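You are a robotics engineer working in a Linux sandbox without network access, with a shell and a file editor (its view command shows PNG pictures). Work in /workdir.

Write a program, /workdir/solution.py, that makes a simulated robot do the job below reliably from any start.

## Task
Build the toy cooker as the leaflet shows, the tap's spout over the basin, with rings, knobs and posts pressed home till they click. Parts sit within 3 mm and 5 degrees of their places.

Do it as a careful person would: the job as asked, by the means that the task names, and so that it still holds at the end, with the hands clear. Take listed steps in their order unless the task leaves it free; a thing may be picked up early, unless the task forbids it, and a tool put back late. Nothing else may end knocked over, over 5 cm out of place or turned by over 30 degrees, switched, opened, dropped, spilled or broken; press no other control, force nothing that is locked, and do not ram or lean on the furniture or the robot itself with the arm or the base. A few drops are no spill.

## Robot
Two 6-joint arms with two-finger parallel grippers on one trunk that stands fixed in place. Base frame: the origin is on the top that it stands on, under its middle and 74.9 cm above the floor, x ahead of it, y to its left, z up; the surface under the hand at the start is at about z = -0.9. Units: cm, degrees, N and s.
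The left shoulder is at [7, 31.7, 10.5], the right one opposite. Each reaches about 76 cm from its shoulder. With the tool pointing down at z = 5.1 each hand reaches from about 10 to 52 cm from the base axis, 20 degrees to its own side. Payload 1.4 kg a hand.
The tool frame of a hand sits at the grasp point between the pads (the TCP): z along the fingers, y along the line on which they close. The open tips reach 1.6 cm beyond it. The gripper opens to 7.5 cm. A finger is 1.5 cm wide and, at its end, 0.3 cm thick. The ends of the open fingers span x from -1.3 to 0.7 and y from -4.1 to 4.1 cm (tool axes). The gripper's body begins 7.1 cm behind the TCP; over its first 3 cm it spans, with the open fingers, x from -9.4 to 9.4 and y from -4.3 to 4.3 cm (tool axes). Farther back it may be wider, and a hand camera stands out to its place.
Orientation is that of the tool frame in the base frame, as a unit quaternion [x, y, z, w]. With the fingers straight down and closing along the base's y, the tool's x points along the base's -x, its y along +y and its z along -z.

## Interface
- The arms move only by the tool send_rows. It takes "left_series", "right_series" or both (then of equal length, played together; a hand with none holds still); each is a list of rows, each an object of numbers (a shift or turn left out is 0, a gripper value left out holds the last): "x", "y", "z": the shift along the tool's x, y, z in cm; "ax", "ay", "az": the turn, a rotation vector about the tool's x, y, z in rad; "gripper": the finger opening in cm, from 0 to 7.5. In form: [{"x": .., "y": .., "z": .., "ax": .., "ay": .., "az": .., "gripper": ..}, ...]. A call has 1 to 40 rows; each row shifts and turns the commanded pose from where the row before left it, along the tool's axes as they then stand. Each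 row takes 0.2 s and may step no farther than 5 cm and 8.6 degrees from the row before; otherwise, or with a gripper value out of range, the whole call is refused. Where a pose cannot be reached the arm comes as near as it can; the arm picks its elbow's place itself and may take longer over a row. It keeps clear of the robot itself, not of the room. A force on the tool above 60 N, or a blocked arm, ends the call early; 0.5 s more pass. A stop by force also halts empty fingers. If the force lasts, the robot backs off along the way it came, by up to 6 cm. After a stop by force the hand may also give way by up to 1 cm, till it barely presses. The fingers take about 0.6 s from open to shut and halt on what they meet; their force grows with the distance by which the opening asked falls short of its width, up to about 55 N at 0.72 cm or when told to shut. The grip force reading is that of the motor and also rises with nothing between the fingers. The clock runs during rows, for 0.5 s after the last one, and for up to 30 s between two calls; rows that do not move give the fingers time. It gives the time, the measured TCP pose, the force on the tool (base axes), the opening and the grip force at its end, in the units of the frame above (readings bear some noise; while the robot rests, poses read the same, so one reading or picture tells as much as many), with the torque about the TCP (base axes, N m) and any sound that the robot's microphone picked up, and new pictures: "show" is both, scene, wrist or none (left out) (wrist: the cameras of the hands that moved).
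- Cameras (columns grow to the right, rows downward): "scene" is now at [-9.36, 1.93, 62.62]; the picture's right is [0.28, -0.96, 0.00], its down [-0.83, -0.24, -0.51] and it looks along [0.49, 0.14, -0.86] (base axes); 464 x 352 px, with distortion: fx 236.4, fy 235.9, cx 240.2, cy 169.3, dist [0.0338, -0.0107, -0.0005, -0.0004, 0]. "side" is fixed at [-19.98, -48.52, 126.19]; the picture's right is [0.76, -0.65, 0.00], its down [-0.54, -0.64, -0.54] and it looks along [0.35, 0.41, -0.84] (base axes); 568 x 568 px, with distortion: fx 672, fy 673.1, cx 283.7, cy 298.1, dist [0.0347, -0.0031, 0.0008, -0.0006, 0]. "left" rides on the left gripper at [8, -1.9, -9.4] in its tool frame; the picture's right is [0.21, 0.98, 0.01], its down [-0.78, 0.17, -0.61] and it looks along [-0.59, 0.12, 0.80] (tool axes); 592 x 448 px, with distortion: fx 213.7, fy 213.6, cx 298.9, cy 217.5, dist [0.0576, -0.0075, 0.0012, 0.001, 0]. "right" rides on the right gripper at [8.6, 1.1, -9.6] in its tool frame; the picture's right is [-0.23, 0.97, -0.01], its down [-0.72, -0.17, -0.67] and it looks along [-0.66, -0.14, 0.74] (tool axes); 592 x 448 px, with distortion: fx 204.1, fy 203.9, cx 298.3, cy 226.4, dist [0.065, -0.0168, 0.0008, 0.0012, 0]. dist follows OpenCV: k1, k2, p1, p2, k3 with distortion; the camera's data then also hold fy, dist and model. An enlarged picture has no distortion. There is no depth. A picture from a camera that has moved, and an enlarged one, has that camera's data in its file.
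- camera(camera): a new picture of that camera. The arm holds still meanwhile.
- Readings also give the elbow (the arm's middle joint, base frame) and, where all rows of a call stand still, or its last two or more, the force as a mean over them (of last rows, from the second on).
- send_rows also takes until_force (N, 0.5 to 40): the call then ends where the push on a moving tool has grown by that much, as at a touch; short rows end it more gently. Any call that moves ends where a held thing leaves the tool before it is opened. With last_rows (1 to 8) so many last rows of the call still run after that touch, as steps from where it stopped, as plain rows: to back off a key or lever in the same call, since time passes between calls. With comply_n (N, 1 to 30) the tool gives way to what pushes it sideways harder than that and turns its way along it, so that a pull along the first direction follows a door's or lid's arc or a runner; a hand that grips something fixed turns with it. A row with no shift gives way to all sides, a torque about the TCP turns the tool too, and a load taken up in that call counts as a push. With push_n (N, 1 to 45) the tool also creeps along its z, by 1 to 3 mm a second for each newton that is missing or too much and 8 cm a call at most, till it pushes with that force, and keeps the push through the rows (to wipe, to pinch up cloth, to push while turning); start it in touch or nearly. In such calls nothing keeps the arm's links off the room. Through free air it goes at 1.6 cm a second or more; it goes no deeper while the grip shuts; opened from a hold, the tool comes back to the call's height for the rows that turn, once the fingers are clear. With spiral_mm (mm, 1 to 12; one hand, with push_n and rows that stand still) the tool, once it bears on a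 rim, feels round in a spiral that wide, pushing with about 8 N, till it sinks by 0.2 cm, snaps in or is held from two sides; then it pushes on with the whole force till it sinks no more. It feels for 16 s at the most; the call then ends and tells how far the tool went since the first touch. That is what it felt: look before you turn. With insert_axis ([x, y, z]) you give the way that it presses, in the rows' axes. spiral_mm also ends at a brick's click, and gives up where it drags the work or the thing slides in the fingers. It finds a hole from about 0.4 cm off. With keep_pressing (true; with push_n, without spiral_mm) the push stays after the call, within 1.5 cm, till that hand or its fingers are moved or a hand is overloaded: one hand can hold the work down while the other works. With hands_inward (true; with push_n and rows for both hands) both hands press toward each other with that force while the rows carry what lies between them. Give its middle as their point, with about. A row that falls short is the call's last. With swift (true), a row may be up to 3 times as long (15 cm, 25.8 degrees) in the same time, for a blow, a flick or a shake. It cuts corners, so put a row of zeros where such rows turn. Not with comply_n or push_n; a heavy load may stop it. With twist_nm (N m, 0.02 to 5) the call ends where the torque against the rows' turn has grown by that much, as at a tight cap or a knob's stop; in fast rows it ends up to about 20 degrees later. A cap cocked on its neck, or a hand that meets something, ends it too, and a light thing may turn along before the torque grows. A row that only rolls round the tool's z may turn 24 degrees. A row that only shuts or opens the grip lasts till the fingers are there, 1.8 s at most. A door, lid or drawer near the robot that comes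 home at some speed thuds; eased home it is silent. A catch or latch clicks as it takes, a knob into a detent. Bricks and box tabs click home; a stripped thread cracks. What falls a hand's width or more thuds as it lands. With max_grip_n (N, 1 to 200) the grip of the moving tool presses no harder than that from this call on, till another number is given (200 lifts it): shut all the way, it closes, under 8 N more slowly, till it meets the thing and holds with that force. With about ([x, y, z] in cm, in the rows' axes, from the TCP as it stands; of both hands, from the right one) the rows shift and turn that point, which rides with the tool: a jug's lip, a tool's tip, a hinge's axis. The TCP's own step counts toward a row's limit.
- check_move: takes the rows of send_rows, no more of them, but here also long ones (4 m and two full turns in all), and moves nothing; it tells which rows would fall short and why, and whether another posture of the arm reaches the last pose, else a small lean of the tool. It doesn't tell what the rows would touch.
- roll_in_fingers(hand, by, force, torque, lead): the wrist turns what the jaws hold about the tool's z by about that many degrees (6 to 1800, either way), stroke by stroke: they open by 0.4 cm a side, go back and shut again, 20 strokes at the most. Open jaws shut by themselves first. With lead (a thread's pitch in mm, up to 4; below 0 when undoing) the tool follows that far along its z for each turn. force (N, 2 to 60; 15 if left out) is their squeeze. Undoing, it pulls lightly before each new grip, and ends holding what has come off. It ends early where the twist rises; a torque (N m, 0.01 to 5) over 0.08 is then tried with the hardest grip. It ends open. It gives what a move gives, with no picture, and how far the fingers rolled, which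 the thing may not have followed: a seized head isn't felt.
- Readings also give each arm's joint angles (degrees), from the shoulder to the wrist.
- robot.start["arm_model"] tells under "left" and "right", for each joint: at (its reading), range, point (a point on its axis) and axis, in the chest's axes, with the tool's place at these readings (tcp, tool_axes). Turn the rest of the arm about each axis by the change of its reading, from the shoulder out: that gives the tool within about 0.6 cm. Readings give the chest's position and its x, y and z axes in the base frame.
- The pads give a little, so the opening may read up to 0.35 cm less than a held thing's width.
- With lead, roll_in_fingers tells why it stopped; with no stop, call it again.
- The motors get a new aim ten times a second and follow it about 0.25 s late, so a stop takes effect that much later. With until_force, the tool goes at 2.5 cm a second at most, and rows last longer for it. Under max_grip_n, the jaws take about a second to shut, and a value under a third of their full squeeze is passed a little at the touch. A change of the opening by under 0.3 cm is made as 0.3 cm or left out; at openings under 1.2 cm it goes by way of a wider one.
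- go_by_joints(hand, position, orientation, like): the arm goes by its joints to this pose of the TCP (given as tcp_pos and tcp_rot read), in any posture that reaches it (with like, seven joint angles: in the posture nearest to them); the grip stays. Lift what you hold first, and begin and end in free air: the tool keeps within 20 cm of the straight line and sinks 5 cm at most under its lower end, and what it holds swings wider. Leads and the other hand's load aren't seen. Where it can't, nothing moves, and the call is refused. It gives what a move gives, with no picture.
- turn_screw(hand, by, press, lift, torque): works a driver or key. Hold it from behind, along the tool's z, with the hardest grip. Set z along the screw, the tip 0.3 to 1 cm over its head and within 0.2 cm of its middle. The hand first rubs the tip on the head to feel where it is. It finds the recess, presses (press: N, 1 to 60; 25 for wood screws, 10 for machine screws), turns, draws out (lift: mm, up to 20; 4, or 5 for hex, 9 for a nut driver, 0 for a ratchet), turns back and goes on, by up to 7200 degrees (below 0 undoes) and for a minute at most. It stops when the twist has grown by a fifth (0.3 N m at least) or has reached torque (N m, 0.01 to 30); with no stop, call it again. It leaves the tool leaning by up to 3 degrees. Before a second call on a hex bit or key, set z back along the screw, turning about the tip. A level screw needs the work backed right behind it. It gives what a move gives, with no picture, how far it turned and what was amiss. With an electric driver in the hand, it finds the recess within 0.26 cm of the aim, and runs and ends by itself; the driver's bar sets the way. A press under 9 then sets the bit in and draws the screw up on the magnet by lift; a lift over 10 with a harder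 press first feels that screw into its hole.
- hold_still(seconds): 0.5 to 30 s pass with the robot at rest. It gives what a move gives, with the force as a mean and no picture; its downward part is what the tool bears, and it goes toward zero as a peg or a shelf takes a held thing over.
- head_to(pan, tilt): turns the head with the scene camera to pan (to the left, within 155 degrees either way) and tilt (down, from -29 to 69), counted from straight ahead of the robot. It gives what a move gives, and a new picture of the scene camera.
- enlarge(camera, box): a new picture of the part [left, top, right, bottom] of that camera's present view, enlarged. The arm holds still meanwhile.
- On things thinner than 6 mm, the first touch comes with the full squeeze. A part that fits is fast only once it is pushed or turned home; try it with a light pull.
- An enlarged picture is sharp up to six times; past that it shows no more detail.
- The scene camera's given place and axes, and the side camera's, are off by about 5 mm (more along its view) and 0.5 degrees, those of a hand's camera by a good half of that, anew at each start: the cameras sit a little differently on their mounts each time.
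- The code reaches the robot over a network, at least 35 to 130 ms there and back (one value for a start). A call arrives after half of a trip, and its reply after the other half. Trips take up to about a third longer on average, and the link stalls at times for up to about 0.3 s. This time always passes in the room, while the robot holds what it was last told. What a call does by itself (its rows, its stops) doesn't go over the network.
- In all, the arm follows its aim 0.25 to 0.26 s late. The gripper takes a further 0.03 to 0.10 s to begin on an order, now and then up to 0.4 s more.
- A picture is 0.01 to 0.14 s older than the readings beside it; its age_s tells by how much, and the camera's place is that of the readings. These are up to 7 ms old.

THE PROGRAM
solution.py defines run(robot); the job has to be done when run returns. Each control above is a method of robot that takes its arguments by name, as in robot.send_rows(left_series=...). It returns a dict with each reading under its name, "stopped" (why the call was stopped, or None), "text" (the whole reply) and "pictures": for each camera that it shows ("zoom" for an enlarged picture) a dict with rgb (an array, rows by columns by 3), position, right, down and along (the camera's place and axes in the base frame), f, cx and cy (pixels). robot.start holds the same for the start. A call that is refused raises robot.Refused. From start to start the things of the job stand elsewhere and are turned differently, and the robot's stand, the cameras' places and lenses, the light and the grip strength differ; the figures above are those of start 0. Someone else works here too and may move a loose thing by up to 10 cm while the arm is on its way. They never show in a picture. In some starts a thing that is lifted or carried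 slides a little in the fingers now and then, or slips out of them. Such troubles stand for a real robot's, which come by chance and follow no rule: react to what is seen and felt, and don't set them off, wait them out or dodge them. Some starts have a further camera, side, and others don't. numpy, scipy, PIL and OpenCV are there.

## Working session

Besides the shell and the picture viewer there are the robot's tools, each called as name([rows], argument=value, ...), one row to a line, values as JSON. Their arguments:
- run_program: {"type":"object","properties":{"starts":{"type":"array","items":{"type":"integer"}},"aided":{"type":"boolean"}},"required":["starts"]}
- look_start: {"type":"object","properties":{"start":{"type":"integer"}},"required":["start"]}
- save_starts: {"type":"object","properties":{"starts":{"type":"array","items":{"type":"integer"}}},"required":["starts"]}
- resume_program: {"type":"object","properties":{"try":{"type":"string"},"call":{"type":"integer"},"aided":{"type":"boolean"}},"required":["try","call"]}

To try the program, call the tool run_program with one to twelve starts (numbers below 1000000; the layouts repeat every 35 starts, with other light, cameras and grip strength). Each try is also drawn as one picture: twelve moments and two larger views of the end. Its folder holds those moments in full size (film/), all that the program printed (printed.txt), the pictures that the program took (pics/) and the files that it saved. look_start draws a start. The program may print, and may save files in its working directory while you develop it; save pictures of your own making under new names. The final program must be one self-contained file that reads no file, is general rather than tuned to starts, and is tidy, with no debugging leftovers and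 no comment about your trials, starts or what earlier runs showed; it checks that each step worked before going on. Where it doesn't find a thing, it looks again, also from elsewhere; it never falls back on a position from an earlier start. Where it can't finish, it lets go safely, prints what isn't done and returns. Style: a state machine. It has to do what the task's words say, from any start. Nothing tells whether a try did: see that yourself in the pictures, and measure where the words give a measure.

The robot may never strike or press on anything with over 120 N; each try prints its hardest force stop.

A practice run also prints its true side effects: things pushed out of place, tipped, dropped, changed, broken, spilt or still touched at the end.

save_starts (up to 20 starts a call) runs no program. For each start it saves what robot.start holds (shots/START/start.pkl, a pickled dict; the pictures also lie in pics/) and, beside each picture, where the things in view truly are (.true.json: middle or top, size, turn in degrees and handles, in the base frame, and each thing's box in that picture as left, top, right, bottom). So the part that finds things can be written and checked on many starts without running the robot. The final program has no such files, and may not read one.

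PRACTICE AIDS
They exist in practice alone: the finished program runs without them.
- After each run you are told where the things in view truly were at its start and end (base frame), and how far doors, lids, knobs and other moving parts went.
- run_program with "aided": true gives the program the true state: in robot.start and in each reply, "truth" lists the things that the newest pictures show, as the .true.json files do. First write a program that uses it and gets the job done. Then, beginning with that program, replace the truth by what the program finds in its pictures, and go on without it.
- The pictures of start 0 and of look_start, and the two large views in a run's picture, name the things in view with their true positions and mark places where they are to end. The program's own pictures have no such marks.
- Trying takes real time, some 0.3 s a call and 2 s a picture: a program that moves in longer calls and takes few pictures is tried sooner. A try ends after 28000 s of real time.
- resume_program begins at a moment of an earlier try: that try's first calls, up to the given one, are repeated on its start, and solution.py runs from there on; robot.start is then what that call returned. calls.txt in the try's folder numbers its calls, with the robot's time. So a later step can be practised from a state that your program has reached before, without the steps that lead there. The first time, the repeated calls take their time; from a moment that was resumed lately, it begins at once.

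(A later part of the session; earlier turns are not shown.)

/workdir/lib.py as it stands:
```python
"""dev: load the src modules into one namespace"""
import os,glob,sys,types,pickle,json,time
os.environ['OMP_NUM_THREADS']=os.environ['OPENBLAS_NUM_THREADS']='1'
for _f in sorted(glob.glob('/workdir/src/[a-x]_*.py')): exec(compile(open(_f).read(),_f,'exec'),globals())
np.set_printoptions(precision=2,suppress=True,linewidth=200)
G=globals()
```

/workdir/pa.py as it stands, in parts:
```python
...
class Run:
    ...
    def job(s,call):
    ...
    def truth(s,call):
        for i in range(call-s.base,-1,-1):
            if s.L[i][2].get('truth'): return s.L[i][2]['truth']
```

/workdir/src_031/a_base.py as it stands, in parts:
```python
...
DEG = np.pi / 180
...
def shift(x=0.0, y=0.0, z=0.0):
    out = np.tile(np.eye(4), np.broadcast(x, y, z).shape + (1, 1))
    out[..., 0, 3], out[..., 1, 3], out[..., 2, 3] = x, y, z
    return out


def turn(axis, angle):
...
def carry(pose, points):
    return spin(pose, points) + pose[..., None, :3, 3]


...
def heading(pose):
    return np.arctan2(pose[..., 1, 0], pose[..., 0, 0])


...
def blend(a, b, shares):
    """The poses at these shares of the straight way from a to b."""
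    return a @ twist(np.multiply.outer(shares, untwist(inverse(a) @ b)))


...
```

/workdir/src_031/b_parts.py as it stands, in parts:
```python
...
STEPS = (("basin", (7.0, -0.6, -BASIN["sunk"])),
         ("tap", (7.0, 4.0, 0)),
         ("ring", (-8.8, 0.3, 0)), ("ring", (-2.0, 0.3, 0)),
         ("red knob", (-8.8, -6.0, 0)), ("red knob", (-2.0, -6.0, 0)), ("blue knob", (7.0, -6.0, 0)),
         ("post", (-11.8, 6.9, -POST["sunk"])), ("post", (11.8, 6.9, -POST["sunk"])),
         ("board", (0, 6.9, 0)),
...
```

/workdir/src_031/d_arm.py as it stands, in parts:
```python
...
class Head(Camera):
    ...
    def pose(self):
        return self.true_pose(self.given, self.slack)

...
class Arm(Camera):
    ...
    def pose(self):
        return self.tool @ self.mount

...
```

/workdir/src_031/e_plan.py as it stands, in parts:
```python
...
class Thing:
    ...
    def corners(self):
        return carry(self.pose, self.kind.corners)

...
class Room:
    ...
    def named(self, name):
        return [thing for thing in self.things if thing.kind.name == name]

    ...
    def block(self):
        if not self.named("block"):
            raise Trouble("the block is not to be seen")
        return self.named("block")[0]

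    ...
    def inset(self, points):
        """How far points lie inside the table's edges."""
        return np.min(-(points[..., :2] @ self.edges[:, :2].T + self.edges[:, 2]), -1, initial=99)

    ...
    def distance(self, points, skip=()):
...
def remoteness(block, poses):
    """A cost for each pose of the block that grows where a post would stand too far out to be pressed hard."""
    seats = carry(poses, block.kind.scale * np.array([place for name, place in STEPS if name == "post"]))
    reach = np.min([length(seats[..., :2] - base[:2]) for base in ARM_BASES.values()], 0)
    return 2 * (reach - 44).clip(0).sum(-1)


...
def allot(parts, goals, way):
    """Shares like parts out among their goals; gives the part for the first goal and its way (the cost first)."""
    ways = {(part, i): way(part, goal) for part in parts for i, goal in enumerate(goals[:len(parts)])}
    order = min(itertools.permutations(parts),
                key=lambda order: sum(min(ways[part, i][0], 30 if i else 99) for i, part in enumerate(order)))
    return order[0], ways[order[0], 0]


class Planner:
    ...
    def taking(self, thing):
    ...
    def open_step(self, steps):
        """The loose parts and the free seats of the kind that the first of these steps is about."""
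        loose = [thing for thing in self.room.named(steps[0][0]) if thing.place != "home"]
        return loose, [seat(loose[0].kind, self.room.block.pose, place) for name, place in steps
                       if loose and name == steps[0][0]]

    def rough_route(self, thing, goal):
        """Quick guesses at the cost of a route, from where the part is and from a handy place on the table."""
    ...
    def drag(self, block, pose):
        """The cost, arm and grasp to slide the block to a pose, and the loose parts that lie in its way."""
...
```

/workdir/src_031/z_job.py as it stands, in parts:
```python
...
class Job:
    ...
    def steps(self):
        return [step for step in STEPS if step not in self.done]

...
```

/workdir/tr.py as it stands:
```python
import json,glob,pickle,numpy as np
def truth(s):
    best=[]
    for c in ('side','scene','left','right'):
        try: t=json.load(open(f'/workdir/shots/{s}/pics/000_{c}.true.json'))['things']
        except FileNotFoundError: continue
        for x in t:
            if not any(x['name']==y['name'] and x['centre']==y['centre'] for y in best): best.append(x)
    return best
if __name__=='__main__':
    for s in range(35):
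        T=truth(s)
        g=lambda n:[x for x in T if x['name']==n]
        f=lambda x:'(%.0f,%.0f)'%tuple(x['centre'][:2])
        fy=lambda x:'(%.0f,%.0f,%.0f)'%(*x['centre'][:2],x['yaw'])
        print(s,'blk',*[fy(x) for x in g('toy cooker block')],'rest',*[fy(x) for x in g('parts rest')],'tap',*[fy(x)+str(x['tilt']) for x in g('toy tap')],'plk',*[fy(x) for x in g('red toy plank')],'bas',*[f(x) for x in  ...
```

```bash
cd /workdir && cat pa.py why.py tplan.py ed.py
```

```text
"""pa.py: helpers to get pictures + job state at a call of a run"""
from rp import *
class Run:
    def __init__(s,d):
        s.d=os.path.abspath(d if d.startswith('/') else '/workdir/runs/'+d); s.L=readlog(s.d)
        if 'restore' not in G: load()
        s.casts={}
        s.snaps=sorted(glob.glob(s.d+'/st/*.pkl'),key=lambda f:(os.path.basename(f)[:4],os.path.getmtime(f))); s.base=int(os.path.basename(s.snaps[0])[:4])
    def job(s,call):
        f=[x for x in s.snaps if int(os.path.basename(x)[:4])<=call][-1]; job=G['restore'](f,None)
        for i in range(int(os.path.basename(f)[:4])+1,call+1):
            n,k,r=s.L[i-s.base]
            for a in job.room.arms:
                if a.side+'_series' in k: a.read(r)
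            if n=='head_to': job.head.given=given_pose(r['pictures']['scene'])
        for cam in job.room.arms+[job.head]:
            if not hasattr(cam,'casts'): cam.casts=s.casts.setdefault(cam.name,[])
        return job
    def pic(s,call,job=None):
        job=job or s.job(call); n,k,r=s.L[call-s.base]; name=k.get('camera','scene')
        cam=job.head if name=='scene' else [a for a in job.room.arms if a.side==name][0]
        return cam.develop(list(withrgb(r)['pictures'].values())[0])
    def truth(s,call):
        for i in range(call-s.base,-1,-1):
            if s.L[i][2].get('truth'): return s.L[i][2]['truth']
from pa import *
def why(pl,t,spot,taking,ai,grasps):
    kind=t.kind; arm=pl.room.arms[ai]
    for g in grasps:
        best=None
        for tw in spot.pose@kind.twins:
            tool=tw@kind.grasps[g]; low=shift(z=kind.drop*(spot.place=='home'))@tool
            st=np.array([shift(z=spot.lift+.5)@tool,low,low@shift(z=-4),shift(z=spot.lift/2)@low])
            q=np.nan_to_num(joints_for(arm.base,st)); lo,hi=arm.limits(); sp=np.minimum(q-lo,hi-q)/DEG
            c=pl.room.clearances(arm,q,float(jaw_room(kind,g,taking)),[t])
            r=(min(sp.min(),q[:,2].min()/DEG-30.5,5)+min(c.min(),1),'g%d spare %.1f j%d st%d q2 %.0f clear %s st%d'%(g,sp.min(),sp.min(0).argmin(),sp.min(1).argmin(),q[:,2].min()/DEG,c.min(1).round(1),c.min(0).argmin()))
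            best=r if best is None or r[0]>best[0] else best
        print(best[1])
from lib import *
from tr import truth
def world(s):
    Tt=truth(s); g=lambda n:[x for x in Tt if x['name']==n]
    b=g('toy cooker block')[0]; sc=b['size'][0]/27; z0=b['foot_top_z'][0]; K=make_kinds(sc); room=Room(); room.table=z0
    def at(t,kind,lie=0,dz=0,dy=0): return shift(*t['centre'][:2],z0+dz)@turn(Z,(t['yaw']+dy)*DEG)
    names={'toy cooker block':'block','parts rest':'rest','toy sink basin':'basin','toy tap':'tap','toy hob ring':'ring','red toy knob':'red knob','blue toy knob':'blue knob','grooved post':'post','tiled back board':'board','red toy plank':'plank'}
    H=np.zeros(room.CELLS[:2]); P=grid(np.arange(room.CELLS[0]),np.arange(room.CELLS[1]),[0])+room.CORNER
    for t in Tt:
        if t['name'] in names:
            k=K[names[t['name']]]; M=at(t,k)
            if k.name in('post','board'): room.things.append(Thing(k,shift(z=.6*sc)@M,'rest'))
            else: room.things.append(Thing(k,M@k.lies[(2 if s==8 else s%2) if k.name=='tap' else 0]))
        elif t['name']=='leaflet': room.things.append(Thing(make_leaflet(t['size'][0]/42),at(t,0)))
        else:
            l=carry(inverse(at(t,0)),P); H[((abs(l[:,0])<t['size'][0]/2)&(abs(l[:,1])<t['size'][1]/2)).reshape(H.shape)]=t['size'][2]+3
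    room.set_clutter(H)
    R=types.SimpleNamespace(start=pickle.load(open(f"/workdir/shots/{s}/start.pkl","rb"))); room.arms=[Arm(R,room,h) for h in ARM_BASES]
    for a in room.arms: a.read_q=a.aim=STOWED
    return room,K,sc
if __name__=='__main__':
  for s in (map(int,sys.argv[1:]) if sys.argv[1:] else range(35)):
    t0=time.time(); room,K,sc=world(s); pl=Planner(room); blk=[t for t in room.things if t.kind.name=='block'][0]; out=[]
    c0=pl.building_cost(blk,blk.pose,STEPS); P=pl.better_stand(blk,STEPS); pre='%3.0f'%c0
    if P is not None:
        c,arm,g,aside=pl.drag(blk,P); pre+='>%2.0f %s(%3.0f,%3.0f,%3.0f)%s'%(pl.building_cost(blk,P,STEPS,aside),arm.side[0],*(P-blk.pose)[:2,3],np.degrees(heading(inverse(blk.pose)@P)),''.join(t.kind.name[:2] for t in aside))
        for t in aside:
            c,m=pl.way_aside(t,[Thing(blk.kind,p) for p in blend(blk.pose,P,np.linspace(0,1,4))])
            if np.isfinite(c): t.pose=m.target.pose
            else: pre+='!'
        blk.pose=P
    t1=time.time()-t0; B=blk.pose; pre+=' far%.0f'%(remoteness(blk,B)/2)
    for i,(name,p) in enumerate(STEPS):
        loose,goals=pl.open_step(STEPS[i:]); goal=goals[0]; t,r=allot(loose,goals,pl.route)
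        if np.isfinite(r[0]): m=r[1]; out.append('%s%s%.0f/%d'%(m.arm.side[0].upper(),{'home':'','table':'t','socket':'s'}[m.target.place],r[0],np.degrees(np.arccos(-K[name].grasps[m.grasp][2,2]))))
        else: out.append('**'+name[:5])
        t.pose=goal.pose; t.place='home'
    print('%2d %-28s'%(s,pre),' '.join('%-5s'%o for o in out),'%.0f/%.0fs'%(t1,time.time()-t0),flush=True)
def sub(f,*pairs):
    import glob
    p=glob.glob('/workdir/src/'+f+'*')[0] if len(f)==1 else f; s=open(p).read()
    for a,b in zip(pairs[::2],pairs[1::2]):
        assert s.count(a)==1,(f,a,s.count(a)); s=s.replace(a,b)
    open(p,'w').write(s)
def redef(f,name,text):
    """replace a def/class (by its header start, incl. indentation) with text"""
    import glob,re
    p=glob.glob('/workdir/src/'+f+'*')[0]; L=open(p).read().split('\n')
    i=[k for k,l in enumerate(L) if l.startswith(name)]; assert len(i)==1,(name,i); i=i[0]
    ind=len(name)-len(name.lstrip()); j=i+1
    while j<len(L) and (not L[j].strip() or len(L[j])-len(L[j].lstrip())>ind): j+=1
    while not L[j-1].strip(): j-=1
    new=text.strip('\n').split('\n') if text.strip() else []
    if not new:
        while j<len(L) and not L[j].strip() and not L[i-1].strip(): i-=1
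    open(p,'w').write('\n'.join(L[:i]+new+L[j:]))
```

```bash
cd /workdir && ./nt 031_start106 | grep -n -E "STAND|CHOSE|TROUBLE|drag|SEATED" | head -50; ./nt 031_start138 | grep -n -E "STAND|CHOSE|TROUBLE|drag|SEATED" | head -50
```

```text
11:[143 231] STAND [-4. 8.] -60 0.12053608729592573 0 []
31:[181 233] drag [0.35 -0.04 0.13]
36:[189 418] CHOSE basin 0.9 left 0 home tilt 0
37:[234 421] SEATED basin 0.04 -0.03 0.4 False
43:[243 424] CHOSE tap 14.9 left 34 table tilt 92
49:[275 428] CHOSE tap 7.1 left 53 socket tilt 45
54:[329 432] CHOSE tap 0.6 left 183 home tilt 12
55:[377 437] SEATED tap 0.07 -0.08 0.7 False
62:[389 438] CHOSE ring 2.1 left 0 home tilt 0
63:[436 440] SEATED ring 0.02 0.01 0.3 True
70:[445 442] CHOSE ring 8.0 right 3 table tilt 24
77:[475 444] CHOSE ring 2.1 left 0 home tilt 0
78:[520 447] SEATED ring 0.02 0.03 0.3 True
84:[528 448] CHOSE red knob 2.0 left 0 home tilt 0
85:[568 450] SEATED red knob 0.00 0.01 0.8 True
90:[575 451] CHOSE red knob 2.5 left 7 home tilt 10
91:[614 453] SEATED red knob 0.02 0.02 0.3 True
95:[620 454] CHOSE blue knob 2.0 left 0 home tilt 0
96:[662 456] SEATED blue knob 0.01 0.01 0.7 True
100:[668 457] CHOSE post 3.3 left 16 home tilt 40
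102:[741 462] SEATED post 0.01 -0.03 0.2 True
105:[746 462] TROUBLE the post lay out of reach
108:[748 463] TROUBLE the post lay out of reach
111:[750 463] TROUBLE the post lay out of reach
114:[752 463] TROUBLE the post lay out of reach
117:[754 464] TROUBLE the post lay out of reach
120:[756 464] TROUBLE the post lay out of reach
123:[758 465] TROUBLE the post lay out of reach
126:[760 465] TROUBLE the post lay out of reach
13:[111 206] STAND [-8. 0.] 15 0.1216156259831079 0 []
24:[141 208] drag [-0.14 0.01 -0.7 ]
29:[149 267] CHOSE basin 0.9 right 0 home tilt 0
30:[195 270] SEATED basin 0.06 -0.04 0.6 False
36:[204 273] CHOSE tap 14.0 left 9 table tilt 135
41:[235 277] CHOSE tap 7.2 right 53 socket tilt 45
45:[287 280] CHOSE tap 0.6 right 183 home tilt 12
46:[338 285] SEATED tap 0.05 -0.08 1.2 False
51:[348 286] CHOSE ring 2.4 left 1 home tilt 8
52:[391 289] SEATED ring 0.05 -0.00 0.3 True
57:[398 290] CHOSE ring 2.5 right 2 home tilt 16
58:[444 298] SEATED ring 0.01 0.02 0.2 True
64:[452 300] CHOSE red knob 2.0 left 1 home tilt 8
65:[495 302] SEATED red knob 0.01 0.02 0.8 True
70:[502 303] CHOSE red knob 2.2 right 1 home tilt 8
71:[547 305] SEATED red knob 0.01 -0.02 0.9 True
74:[552 307] TROUBLE the blue knob lay out of reach
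79:[558 311] TROUBLE the blue knob lay out of reach
84:[564 314] TROUBLE the blue knob lay out of reach
89:[569 318] TROUBLE the blue knob lay out of reach
94:[574 321] TROUBLE the blue knob lay out of reach
99:[579 324] TROUBLE the blue knob lay out of reach
104:[585 328] TROUBLE the blue knob lay out of reach
109:[591 331] TROUBLE the blue knob lay out of reach
```

```bash
cd /workdir && cat > brk.py <<'E'
from why import *
def breakdown(pl,block,pose,steps,aside=()):
    room=pl.room; before=[(t,t.pose,t.place) for t in room.things]; block.pose=pose; out=[]
    for i,(name,_) in enumerate(steps):
        loose,goals=pl.open_step(steps[i:])
        if loose:
            if len(loose)>1: print('   ',name,[['%.1f'%pl.rough_route(p,g)[0] for g in goals] for p in loose])
            t,c=allot(loose,goals,pl.rough_route); out.append('%s %.1f'%(name[:5],c[t in aside])); t.pose,t.place=goals[0].pose,'home'
    for t,p,pl_ in before: t.pose,t.place=p,pl_
    print(' '.join(out))
E
./py <<'E'
from brk import *
R=Run('031_start106'); j=R.job(143); print(j.state); pl=j.planner; room=j.room; b=room.block
for t in room.things: print(t.kind.name,t.pose[:3,3].round(1),round(heading(t.pose)/DEG))
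for a in room.arms: print(a.offsets/DEG)
P=shift(-4,8)@b.pose@turn(Z,-60*DEG)
breakdown(pl,b,b.pose,STEPS)
breakdown(pl,b,P,STEPS)
P=shift(0,8)@b.pose@turn(Z,75*DEG)
print(pl.drag(b,P))
breakdown(pl,b,P,STEPS)
E
```

```text
State.ARRANGE
block [34.3 31.6  6.6] -82
leaflet [ 48.2 -17.8  -0.3] -157
plank [ 25.5 -10.7  -0.5] 35
ring [40.1  8.  -0.4] 0
ring [ 6.  14.8 -0.3] 0
red knob [15.8 14.8 -0.3] 0
red knob [11.5 19.3 -0.4] 0
blue knob [12.6  7.4 -0.4] 0
basin [24.3  1.4 -0.4] 0
tap [59.3 12.2  0.6] 68
rest [67.9 41.3 -0.4] -177
board [68.  38.8  0.3] -177
post [76.9 44.1  0.3] -177
post [58.7 43.2  0.3] -177
[-0.67  0.05 -0.35 -2.26  1.27  0.07]
[ 0.66  0.56 -0.38  0.94 -3.25 -1.72]
    ring [['2.1', '2.1'], ['7.2', '7.2']]
    red knob [['1.9', '1.9'], ['2.5', '2.5']]
    post [['inf', 'inf'], ['inf', '3.6']]
basin 0.9 tap 12.3 ring 2.1 ring 7.2 red k 2.5 red k 1.9 blue  1.9 post inf post 3.6 board inf plank inf
    ring [['2.2', '2.1'], ['7.3', '7.2']]
    red knob [['1.9', '1.9'], ['2.7', '2.6']]
    post [['inf', 'inf'], ['3.0', '2.9']]
basin 0.9 tap 14.9 ring 2.2 ring 8.0 red k 1.9 red k 2.6 blue  2.0 post 3.0 post inf board 2.4 plank 2.6
(inf, None, None, [])
    ring [['2.1', '2.1'], ['7.2', '7.2']]
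    red knob [['1.9', '1.9'], ['2.5', '2.5']]
    post [['inf', 'inf'], ['2.5', '3.1']]
basin 1.0 tap 14.1 ring 7.2 ring 2.1 red k 2.5 red k 1.9 blue  2.0 post 2.5 post 8.7 board 2.5 plank 2.7
```

```bash
cd /workdir && grep -n "def make_post" -A42 src/b_parts.py; grep -n "def make_rest" -A32 src/b_parts.py; grep -n "^class Kind" -A48 src/b_parts.py
```

```text
257:def make_post(scale):
258-    d, kind = POST, Kind("post", "wood", scale, 2, POST["sunk"], clicks=True)
259-    kind.cuboid(CHAMFER, d["shoulder"], d["long"], d["wide"], 0.35)
260-    kind.rectangle(0, 0, 0, d["long"] - 2 * CHAMFER, d["wide"] - 2 * CHAMFER, 0.5)
261-    for x, y in grid((-d["long"] / 2, d["long"] / 2), (-d["groove"] / 2, d["groove"] / 2)):
262-        kind.line((x, y, d["sunk"]), (x, y, d["shoulder"]), 20)
263-        kind.line((x, y, d["sunk"]), (x, 0, d["sunk"]), 3)
264-    kind.cylinder(d["shoulder"], d["high"] - CHAMFER, d["pin"], 3)
265-    kind.circle(0, 0, d["high"], d["pin"] - CHAMFER, 10)
266-    for swing, tilt, z in grid((0, 90), (0, 10, 18, 25, 32, 40, 48, 56, 66, 74, 82, -20, -35, -45), (11.3, 9.3, 7)):
267-        kind.grasp((0, 0, z), swing, tilt, 1.3 if abs(tilt) < 42 else 0.4, d["long"] if swing else d["wide"],
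268-                   (tilt / 35) ** 2 + swing / 120 + (0.4 if z > 11 else 0))
269-    return kind.finish(turn(X, np.pi / 2), ON_ITS_SIDE)
270-
271-
272-def make_board(scale):
273-    d, kind = BOARD, Kind("board", "teal", scale, 2, POST["shoulder"] - POST["sunk"], 1.5)
274-    kind.headroom = (POST["high"] - POST["shoulder"]) * scale + 0.7      # it has to pass between the posts' pins
275-    kind.cuboid(0, d["high"] - d["bevel"] / 2, d["long"] - d["bevel"], d["thick"] - d["bevel"], 0.55)
276-    for x, tilt, deep in grid(np.arange(-4, 5) * 2.4, (20, 27, 34, 41, 48, 55, 62, -25, -35, -45), (1.0, 2.0, 3.0)):
277-        kind.grasp((x, 0, d["high"] - deep), 0, tilt, 1.2, d["thick"], (tilt / 45) ** 2 + (x / 6) ** 2 + 0.6 / deep,
278-                   skew=turn(X, 3.5 * DEG) if abs(x) < 5 and 30 < tilt < 50 else None)
279-    return kind.finish(turn(X, np.pi / 2))
280-
281-
282-def make_plank(scale):
283-    d, kind = PLANK, Kind("plank", "red", scale, 2, POST["high"] - POST["shoulder"])
284-    kind.cuboid(0, d["high"], d["long"], d["wide"], 0.5)
285-    for name, (x, _, _) in STEPS:
286-        if name == "post":
287-            kind.circle(x, 0, d["high"], d["hole"], 14)
288-    for x, tilt in grid((-7, -3.5, 0, 3.5), (0, 10, 17, 24, 31, 38, 45, -15, -25, -34)):
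289-        tip, cost = (0.3 + 0.7 * abs(np.sin(tilt * DEG))) / scale, (tilt / 30) ** 2 + (x / 4) ** 2
290-        kind.grasp((x, 0, tip), 0, tilt, 0, d["wide"], cost)
291-        kind.grasp((x, 0, tip + 0.4), 0, tilt, 0, d["wide"], cost + 1, skew=turn(X, 7 * DEG))
292-    return kind.finish(UPRIGHT)
293-
294-
295-def make_rest(scale):
296-    d, kind = REST, Kind("rest", "grey", scale)
297-    kind.cuboid(0, d["high"], d["long"], d["wide"], 0.7)
298-    kind.rectangle(0, d["post_y"], d["high"], 1.25, 1.25, 0.3)
299-    for x in -d["post_x"], d["post_x"]:
295:def make_rest(scale):
296-    d, kind = REST, Kind("rest", "grey", scale)
297-    kind.cuboid(0, d["high"], d["long"], d["wide"], 0.7)
298-    kind.rectangle(0, d["post_y"], d["high"], 1.25, 1.25, 0.3)
299-    for x in -d["post_x"], d["post_x"]:
300-        kind.rectangle(x, d["post_y"], d["high"], POST["long"] + d["play"], POST["wide"] + d["play"], 0.33)
301-    return kind.finish(UPRIGHT)
302-
303-
304-def make_leaflet(scale):
305-    """A card folded to a roof whose ridge runs along x; the printed side faces -y."""
306-    d, kind = LEAFLET, Kind("leaflet", "grey", scale)
307-    for x, z in grid((-0.5, 0.5), (0, 1)):
308-        foot, ridge = (x * d["long"], -d["deep"] / 2, 0), (x * d["long"], 0, d["high"])
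309-        kind.line(foot, ridge, 12)
310-        kind.line((0, *(ridge if z else foot)[1:]), ridge if z else foot, 16)
311-    for low in np.arange(8) / 8:
312-        kind.bulk(0, 0, low * d["high"], (low + 1 / 8) * d["high"], d["long"], (1 - low) * d["deep"])
313-    kind.finish(UPRIGHT)
314-    face = scale * np.array([[d["long"], 0, 0], [0, d["deep"] / 2, d["high"]], [0, -d["deep"] / 2, 0]])
315-    kind.skin = grid(np.linspace(-0.46, 0.46, 10), (0.04, 0.15, 0.3, 0.5), [1]) @ face
316-    kind.skin = np.vstack([kind.skin, kind.skin * (0.8, 1, 0)])         # the card also hides the table under it
317-    kind.skirt = np.vstack([grid(np.linspace(-0.5, 0.5, 10), [-0.07], [1]),
318-                            grid((-0.55, 0.55), (0.03, 0.15, 0.3), [1])]) @ face
319-    kind.solids = []
320-    return kind
321-
322-
323-def make_kinds(scale):
324-    kinds = [make(scale) for make in (make_block, make_rest, make_basin, make_tap, make_ring, make_post,
325-                                      make_board, make_plank)]
326-    return {kind.name: kind for kind in kinds + [make_knob(scale, "red"), make_knob(scale, "blue")]}
29:class Kind:
30-    """What all parts of one kind share: the outline that cameras see, the bulk, and the ways to hold them.
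31-
32-    The methods take the lengths of the nominal toy and store them multiplied by its scale.
33-    """
34-
35-    def __init__(self, name, colour, scale, folds=1, entry=0.0, drop=0.0, clicks=False, squeeze=200):
36-        self.name, self.colour, self.scale, self.clicks = name, colour, scale, clicks
37-        self.entry = entry * scale                      # how far the part goes in from the first touch
38-        self.drop = drop * scale                        # how far above its seat it may be let go
39-        self.headroom = 1.1                             # how far above the first touch it is free of everything
40-        self.squeeze = squeeze                          # the hardest grip that it gets, in N
41-        self.round = folds > 4
42-        self.contrast = 0.7 if name == "tap" else 1     # it mirrors the table, and so shows less of its outline
43-        self.twins = turn(Z, np.arange(folds) * 2 * np.pi / folds)
44-        self.marks, self.tubes, self.boxes, self.solids = [], [], [], []
45-        self.grasps, self.settles, self.widths, self.costs, self.lies = [], [], [], [], []
46-        self.skirt = np.zeros((0, 3))                   # points beside a large thing that do not have its colour
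47-
48-    def line(self, a, b, count):
49-        a, b = np.array(a) * self.scale, np.array(b) * self.scale
50-        self.marks += [(a + (b - a) * (i + 1) / (count + 1), unit(b - a)) for i in range(count)]
51-
52-    def rectangle(self, x, y, z, long, wide, step):
53-        for k in (-0.5, 0.5):
54-            self.line((x - long / 2, y + k * wide, z), (x + long / 2, y + k * wide, z), int(long / step))
55-            self.line((x + k * long, y - wide / 2, z), (x + k * long, y + wide / 2, z), int(wide / step))
56-
57-    def circle(self, x, y, z, radius, count):
58-        for a in np.arange(count) * 2 * np.pi / count:
59-            c, s = np.cos(a), np.sin(a)
60-            self.marks.append((np.array([x + radius * c, y + radius * s, z]) * self.scale, np.array([-s, c, 0])))
61-
62-    def tube(self, a, b, radius, count):
63-        self.tubes.append((np.array(a) * self.scale, np.array(b) * self.scale, radius * self.scale, count))
64-
65-    def bulk(self, x, y, low, high, long, wide, sides=4):
66-        """An upright prism, with that many sides, that hides things and must not be run into."""
67-        middle, half = np.array([[x, y, (low + high) / 2], [long / 2, wide / 2, (high - low) / 2]]) * self.scale
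68-        self.boxes.append((middle, half))
69-        self.solids.append(prism(middle, half, sides))
70-
71-    def cuboid(self, low, high, long, wide, step):
72-        self.bulk(0, 0, low, high, long, wide)
73-        for z in (low, high):
74-            self.rectangle(0, 0, z, long, wide, step)
75-        for x, y in grid((-long / 2, long / 2), (-wide / 2, wide / 2)):
76-            self.line((x, y, low), (x, y, high), int((high - low) / step))
77-
```

```bash
cd /workdir && ./py <<'E'
from brk import *
R=Run('031_start106'); j=R.job(143); pl=j.planner; room=j.room; block=b=room.block; kind=b.kind
P=shift(0,8)@b.pose@turn(Z,75*DEG)
way = blend(block.pose, P, np.linspace(0, 1, 7))
light = [t for t in room.things if t.place == "table" and t.kind.entry]
rim = carry(way, kind.points[kind.points[:, 2] == 0][:120:2] - (0, 0, 3))
d=room.distance(rim, light + [block]); print(d.min(1), rim[np.arange(7),d.argmin(1)].round(1), room.inset(rim).min(1))
print(room.edges)
H=room.heights; import cv2
img=np.dstack([np.clip(H*12,0,255).astype(np.uint8)]*3)
for t in room.things:
    c=(t.corners[:,:2]-room.CORNER[:2])[:,::-1].astype(np.int32); cv2.polylines(img,[cv2.convexHull(c)],True,(0,255,0),1)
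img=cv2.resize(img[::-1,::-1],None,fx=3,fy=3,interpolation=cv2.INTER_NEAREST); cv2.imwrite('/workdir/v/a.png',img)
for t in R.truth(143): print(t['name'],t['centre'],t['size']) if 'toy' not in t['name'] else None
E
```

```text
[3.96 3.96 3.96 3.96 3.96 3.96 3.96] [[23.3 43.8  3.6]
 [21.  42.4  3.6]
 [19.2 40.7  3.6]
 [18.2 38.6  3.6]
 [18.  36.3  3.6]
 [18.5 34.2  3.6]
 [19.8 32.2  3.6]] [ 6.02  5.49  5.4   3.07  1.49  0.31 -0.14]
[[  -0.85   -0.53  -25.27]
 [   0.53   -0.85  -55.23]
 [  -0.53    0.85  -30.7 ]
 [   0.85    0.53 -115.  ]]
tiled back board [67.5, 39.2, 5.7] [23.7, 0.6, 11.2]
grooved post [76.4, 44.7, 7.8] [2.6, 1.9, 15.3]
grooved post [58.2, 43.7, 7.8] [2.6, 1.9, 15.3]
```

```bash
cd /workdir && ls runs | tr '\n' ' '; df -h /workdir | tail -1; for d in runs/*; do f=$(ls $d/st/*ARRANGE* 2>/dev/null | head -1); [ -n "$f" ] && echo -n "$(basename $d):$(basename $f | cut -c1-4) "; done; echo; grep -n "def restore" -B12 -A22 dev.py
```

```text
003_start0 004_start0 005_start0 006_start12 006_start2 006_start22 006_start25 006_start3 006_start5 007_start0 007_start15 007_start19 007_start7 008_start12 008_start5 009_start0 009_start1 009_start12 010_start12 011_start28 011_start5 012_start12 013_start12 014_start12 014_start27 015_start12 015_start27 015_start4 015_start5 016_start35 016_start36 016_start37 016_start41 016_start42 016_start43 016_start61 016_start65 018_start38 018_start39 018_start40 018_start44 018_start45 018_start46 018_start48 018_start49 018_start50 018_start51 019_start40 020_start40 021_start41 022_start52 022_start53 022_start54 022_start55 022_start56 022_start57 022_start58 022_start72 022_start74 022_start80 022_start84 022_start86 023_start57 024_start57 025_start57 026_start86 027_start57 028_start57 029_start115 029_start119 029_start59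 029_start60 029_start62 029_start63 029_start64 029_start66 029_start67 029_start88 029_start91 029_start92 030_start64 031_start105 031_start106 031_start107 031_start108 031_start109 031_start110 031_start111 031_start112 031_start117 031_start131 031_start138 031_start139 /dev/vda        252G  9.5G   72G  12% /
015_start12:0131 015_start27:0138 015_start4:0087 015_start5:0117 016_start35:0127 016_start36:0088 016_start37:0104 016_start41:0135 016_start42:0086 016_start43:0101 016_start61:0189 016_start65:0106 018_start38:0082 018_start39:0081 018_start40:0157 018_start44:0160 018_start45:0081 018_start46:0178 018_start48:0079 018_start49:0117 018_start50:0127 018_start51:0125 022_start52:0094 022_start53:0175 022_start54:0138 022_start55:0080 022_start56:0087 022_start57:0084 022_start58:0082 022_start72:0103 022_start74:0085 022_start80:0081 022_start84:0129 022_start86:0083 027_start57:0372 028_start57:0360 029_start115:0081 029_start119:0154 029_start59:0080 029_start60:0101 029_start62:0081 029_start63:0098 029_start64:0079 029_start66:0080 029_start67:0083 029_start88:0115 029_start91:0093 029_start92:0086 030_start64:0760 031_start105:0085 031_start106:0143 031_start107:0171 031_start108:0082 031_start109:0080 031_start110:0172 031_start111:0121 031_start112:0084 031_start117:0081 031_start131:0141 031_start138:0111 031_start139:0169 
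52-    def persistent_id(s,o):
53-        if isinstance(o,type) and globals().get(o.__name__) is o and o.__module__==Thing.__module__: return ('cls',o.__name__)
54-        t=type(o).__name__
55-        if t=='Recorder': return ('robot',)
56-        if t=='Kind': return ('kind',o.name,float(o.scale))
57-        if t=='State': return ('state',o.name)
58-        if t in('Picture','Fit'): return ('none',)
59-def snapshot(job):
60-    os.makedirs('st',exist_ok=True); note('==',job.state.name)
61-    with open('st/%04d_%s.pkl'%(len(_LOG)-1+_BASE[0],job.state.name),'wb') as f:
62-        c=job.room.clutter; job.room.clutter=None; _P(f).dump(job); job.room.clutter=c
63-    if globals().get('STOP') and STOP(job): raise SystemExit
64:def restore(f,robot):
65-    cache={}
66-    class U(pickle.Unpickler):
67-        def persistent_load(s,p):
68-            if p[0]=='cls': return globals()[p[1]]
69-            if p[0]=='robot': return robot
70-            if p[0]=='state': return State[p[1]]
71-            if p[0]=='kind':
72-                if p[1]=='leaflet': return make_leaflet(p[2])
73-                if p[2] not in cache: cache[p[2]]=make_kinds(p[2])
74-                return cache[p[2]][p[1]]
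75-    job=U(open(f,'rb')).load(); job.room.set_clutter(job.room.heights); return job
76-_BASE=[0]
77-def run(robot):
78-    robot=Recorder(robot)
79-    try:
80-        if globals().get('RESUME'):
81-            _BASE[0]=int(os.path.basename(RESUME)[:4]); job=restore(RESUME,robot)
82-            if globals().get('PATCH'): PATCH(job)
83-        else: job=Job(robot)
84-        globals()['JOB']=job; job.run()
85-    except SystemExit: pass
86-    except Exception: note(traceback.format_exc()); print('CRASH')
```

```bash
cd /workdir && ./py <<'E'
from brk import *
R=Run('031_start138'); j=R.job(111); print(j.state); pl=j.planner; room=j.room; b=room.block
for t in room.things: print(t.kind.name,t.pose[:3,3].round(1),round(heading(t.pose)/DEG))
P=shift(-8,0)@b.pose@turn(Z,15*DEG)
print(remoteness(b,b.pose),remoteness(b,P))
breakdown(pl,b,b.pose,STEPS)
breakdown(pl,b,P,STEPS)
j=R.job(552); pl=j.planner; room=j.room; t=room.named('blue knob')[0]; print(t.pose[:3,3],room.block.pose[:3,3])
tb=pl.taking(t); print(np.isfinite(tb.costs).sum())
E
```

```text
State.ARRANGE
block [30.6  9.6  6.2] -106
leaflet [60.6 -9.8 -0.6] -105
plank [ 29.8 -31.5  -0.7] 169
rest [42.  37.8 -0.6] -102
board [44.4 37.2  0. ] -102
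post [41.6 46.9  0. ] -102
post [37.9 29.5  0. ] -102
ring [ 15.2 -15.6  -0.6] 0
ring [ -3.2 -12.8  -0.6] 0
red knob [ 37.3 -21.1  -0.6] 0
blue knob [ 9.   2.2 -0.6] 0
basin [ 28.8 -15.4  -0.6] 0
tap [29.3 52.7  0.3] -149
red knob [42.5  6.1 -0.5] 0
0.0 0.0
    ring [['2.4', '2.4'], ['4.1', '3.0']]
    red knob [['4.4', '2.5'], ['1.9', '1.9']]
    post [['1.1', '2.0'], ['1.0', '1.9']]
basin 1.0 tap 10.5 ring 2.4 ring 3.0 red k 1.9 red k 2.5 blue  2.4 post 1.1 post 1.9 board inf plank 8.4
    ring [['2.4', '2.4'], ['3.9', '2.5']]
    red knob [['3.3', '2.1'], ['1.9', '1.9']]
    post [['1.0', '1.3'], ['1.0', '1.5']]
basin 0.9 tap 14.0 ring 2.4 ring 2.5 red k 1.9 red k 2.1 blue  14.0 post 1.0 post 1.3 board 3.4 plank 4.1Traceback (most recent call last):
  File "<stdin>", line 8, in <module>
IndexError: list index out of range
```

```bash
cd /workdir && ls runs/031_start138/film | head -20; ./mm 2 520 runs/031_start138/film/$(ls runs/031_start138/film | tail -2 | head -1) runs/031_start138/film/$(ls runs/031_start138/film | tail -1)
```

```text
00_0s.png
01_92s.png
02_196s.png
03_379s.png
04_592s.png
05_831s.png
06_981s.png
07_998s.png
08_1009s.png
09_1019s.png
10_1030s.png
11_1041s.png
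```

```bash
cd /workdir && sed -n 78,135p src/b_parts.py; grep -n "lies" src/*.py
```

```text
    def cylinder(self, low, high, radius, count):
        self.bulk(0, 0, low, high, 2 * radius, 2 * radius, 12)
        self.tube((0, 0, low), (0, 0, high), radius, count)

    def grasp(self, point, swing, tilt, beyond, width, cost, lie=np.eye(4), skew=None):
        """A grasp from above whose fingertips reach that far beyond the point, tilted about the closing line.

        The hand may also come askew by that turn either way; the pads then set the part square as they close.
        """
        skews = [np.eye(4)] if skew is None else [np.eye(4), skew, inverse(skew)]
        self.settles += [len(self.grasps)] * len(skews)
        for askew, more in zip(skews, (0, 2.5, 2.5)):
            self.grasps.append(shift(*np.array(point) * self.scale) @ inverse(lie) @ turn(Z, swing * DEG) @ askew
                               @ turn(Y, -tilt * DEG) @ POINTING_DOWN @ shift(z=beyond - FINGER_TIP))
            self.widths.append(width * self.scale)
            self.costs.append(cost + more)

    def finish(self, *lies):
        """Takes the turns in which the part can lie on a table, the usual one first."""
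        self.points, self.directions = (np.array(v) for v in zip(*self.marks))
        self.grasps, self.widths, self.costs = np.array(self.grasps), np.array(self.widths), np.array(self.costs)
        self.corners = np.vstack([middle + half * CUBE for middle, half in self.boxes])
        self.middle = (self.corners.min(0) + self.corners.max(0)) / 2
        self.radius, self.lengthwise = length(self.corners - self.middle).max(), np.ptp(self.corners, axis=0).argmax()
        self.large = self.radius > 6
        for lie in lies:
            lowest = carry(lie, self.outline(self.middle + 99 * lie[0, :3])[0] - self.middle)[:, 2].min()
            self.lies.append(shift(z=-lowest) @ lie @ shift(*-self.middle))
        balls = []
        for middle, half in self.boxes:
            r = np.clip(half.min(), 0.6, 1.4)
            spans = [np.linspace(-h, h, int(np.ceil(h / r * 0.8)) + 1) for h in np.maximum(half - 0.8 * r, 0)]
            balls += [(*(middle + p), r) for p in grid(*spans)]
        self.balls = np.array(balls)
        low, high = self.corners.min(0), self.corners.max(0)
        cloud = low + (high - low) * (np.arange(1500)[:, None] * (0.8192, 0.6710, 0.5497) % 1)
        self.skin = cloud[hidden(cloud, cloud + 1e-3, self.solids, 0.08)][:60]      # points that lie within the part
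        return self

    def outline(self, eye):
        """The points and directions of the edges, with the flanks of round bodies as seen from that point."""
        points, directions = [self.points], [self.directions]
        for a, b, radius, count in self.tubes:
            axis = unit(b - a)
            toward = eye - a - axis * ((eye - a) @ axis)
            near = radius / max(length(toward), radius)
            along = a + np.outer(np.arange(1, count + 1) / (count + 1), b - a) + radius * near * unit(toward)
            aside = radius * np.sqrt(1 - near ** 2) * np.cross(axis, unit(toward))
            points += [along + aside, along - aside]
            directions.append(np.tile(axis, (2 * count, 1)))
        return np.vstack(points), np.vstack(directions)

    def nearest_twin(self, pose, to):
        """Of the poses in which the part looks the same as in this one, the nearest to another."""
        if self.round:
            between = inverse(pose) @ to
            return pose @ turn(Z, np.arctan2(between[1, 0] - between[0, 1], between[0, 0] + between[1, 1]))
        twins = pose @ self.twins
src/b_parts.py:45:        self.grasps, self.settles, self.widths, self.costs, self.lies = [], [], [], [], []
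src/b_parts.py:95:    def finish(self, *lies):
src/b_parts.py:103:        for lie in lies:
src/b_parts.py:105:            self.lies.append(shift(z=-lowest) @ lie @ shift(*-self.middle))
src/b_parts.py:220:    """The origin lies under the collar, and the spout points along -y."""
src/c_vision.py:129:        """How far the next edge lies along each normal, and how clear and square to it that is, from 0 to 1."""
src/c_vision.py:289:        """The share of a thing's outline in view that lies on edges; small where little shows or its ends are off."""
src/d_arm.py:12:        self.slack = np.zeros(6)                        # where each joint lies in its backlash, from -1 to 1
src/e_plan.py:291:        for lie in kind.lies:
src/f_survey.py:73:    def candidates(self, group, lies, pictures, cells, count):
src/f_survey.py:78:        stands = [turn(Z, yaw * DEG) @ lie for lie in lies
src/f_survey.py:146:        for i, lie in enumerate(kind.lies):
src/f_survey.py:160:        rolled = [turn(Z, heading(pose @ ON_ITS_SIDE) - heading(lie @ ON_ITS_SIDE)) @ lie for lie in kind.lies]
src/f_survey.py:174:        for pose in self.candidates(group, kind.lies, views, self.cells(0.8 + kind.radius / 18), 60):
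src/f_survey.py:199:        for pose in self.candidates([Thing(kind, np.eye(4))], kind.lies, views, self.cells(2), 4):
src/f_survey.py:211:                foot = (thing.pose @ inverse(kind.lies[0]))[:3, 3]
src/f_survey.py:213:                pose = shift(*eye + sized.scale * (foot - eye)) @ turn(Z, heading(thing.pose)) @ sized.lies[0]
```

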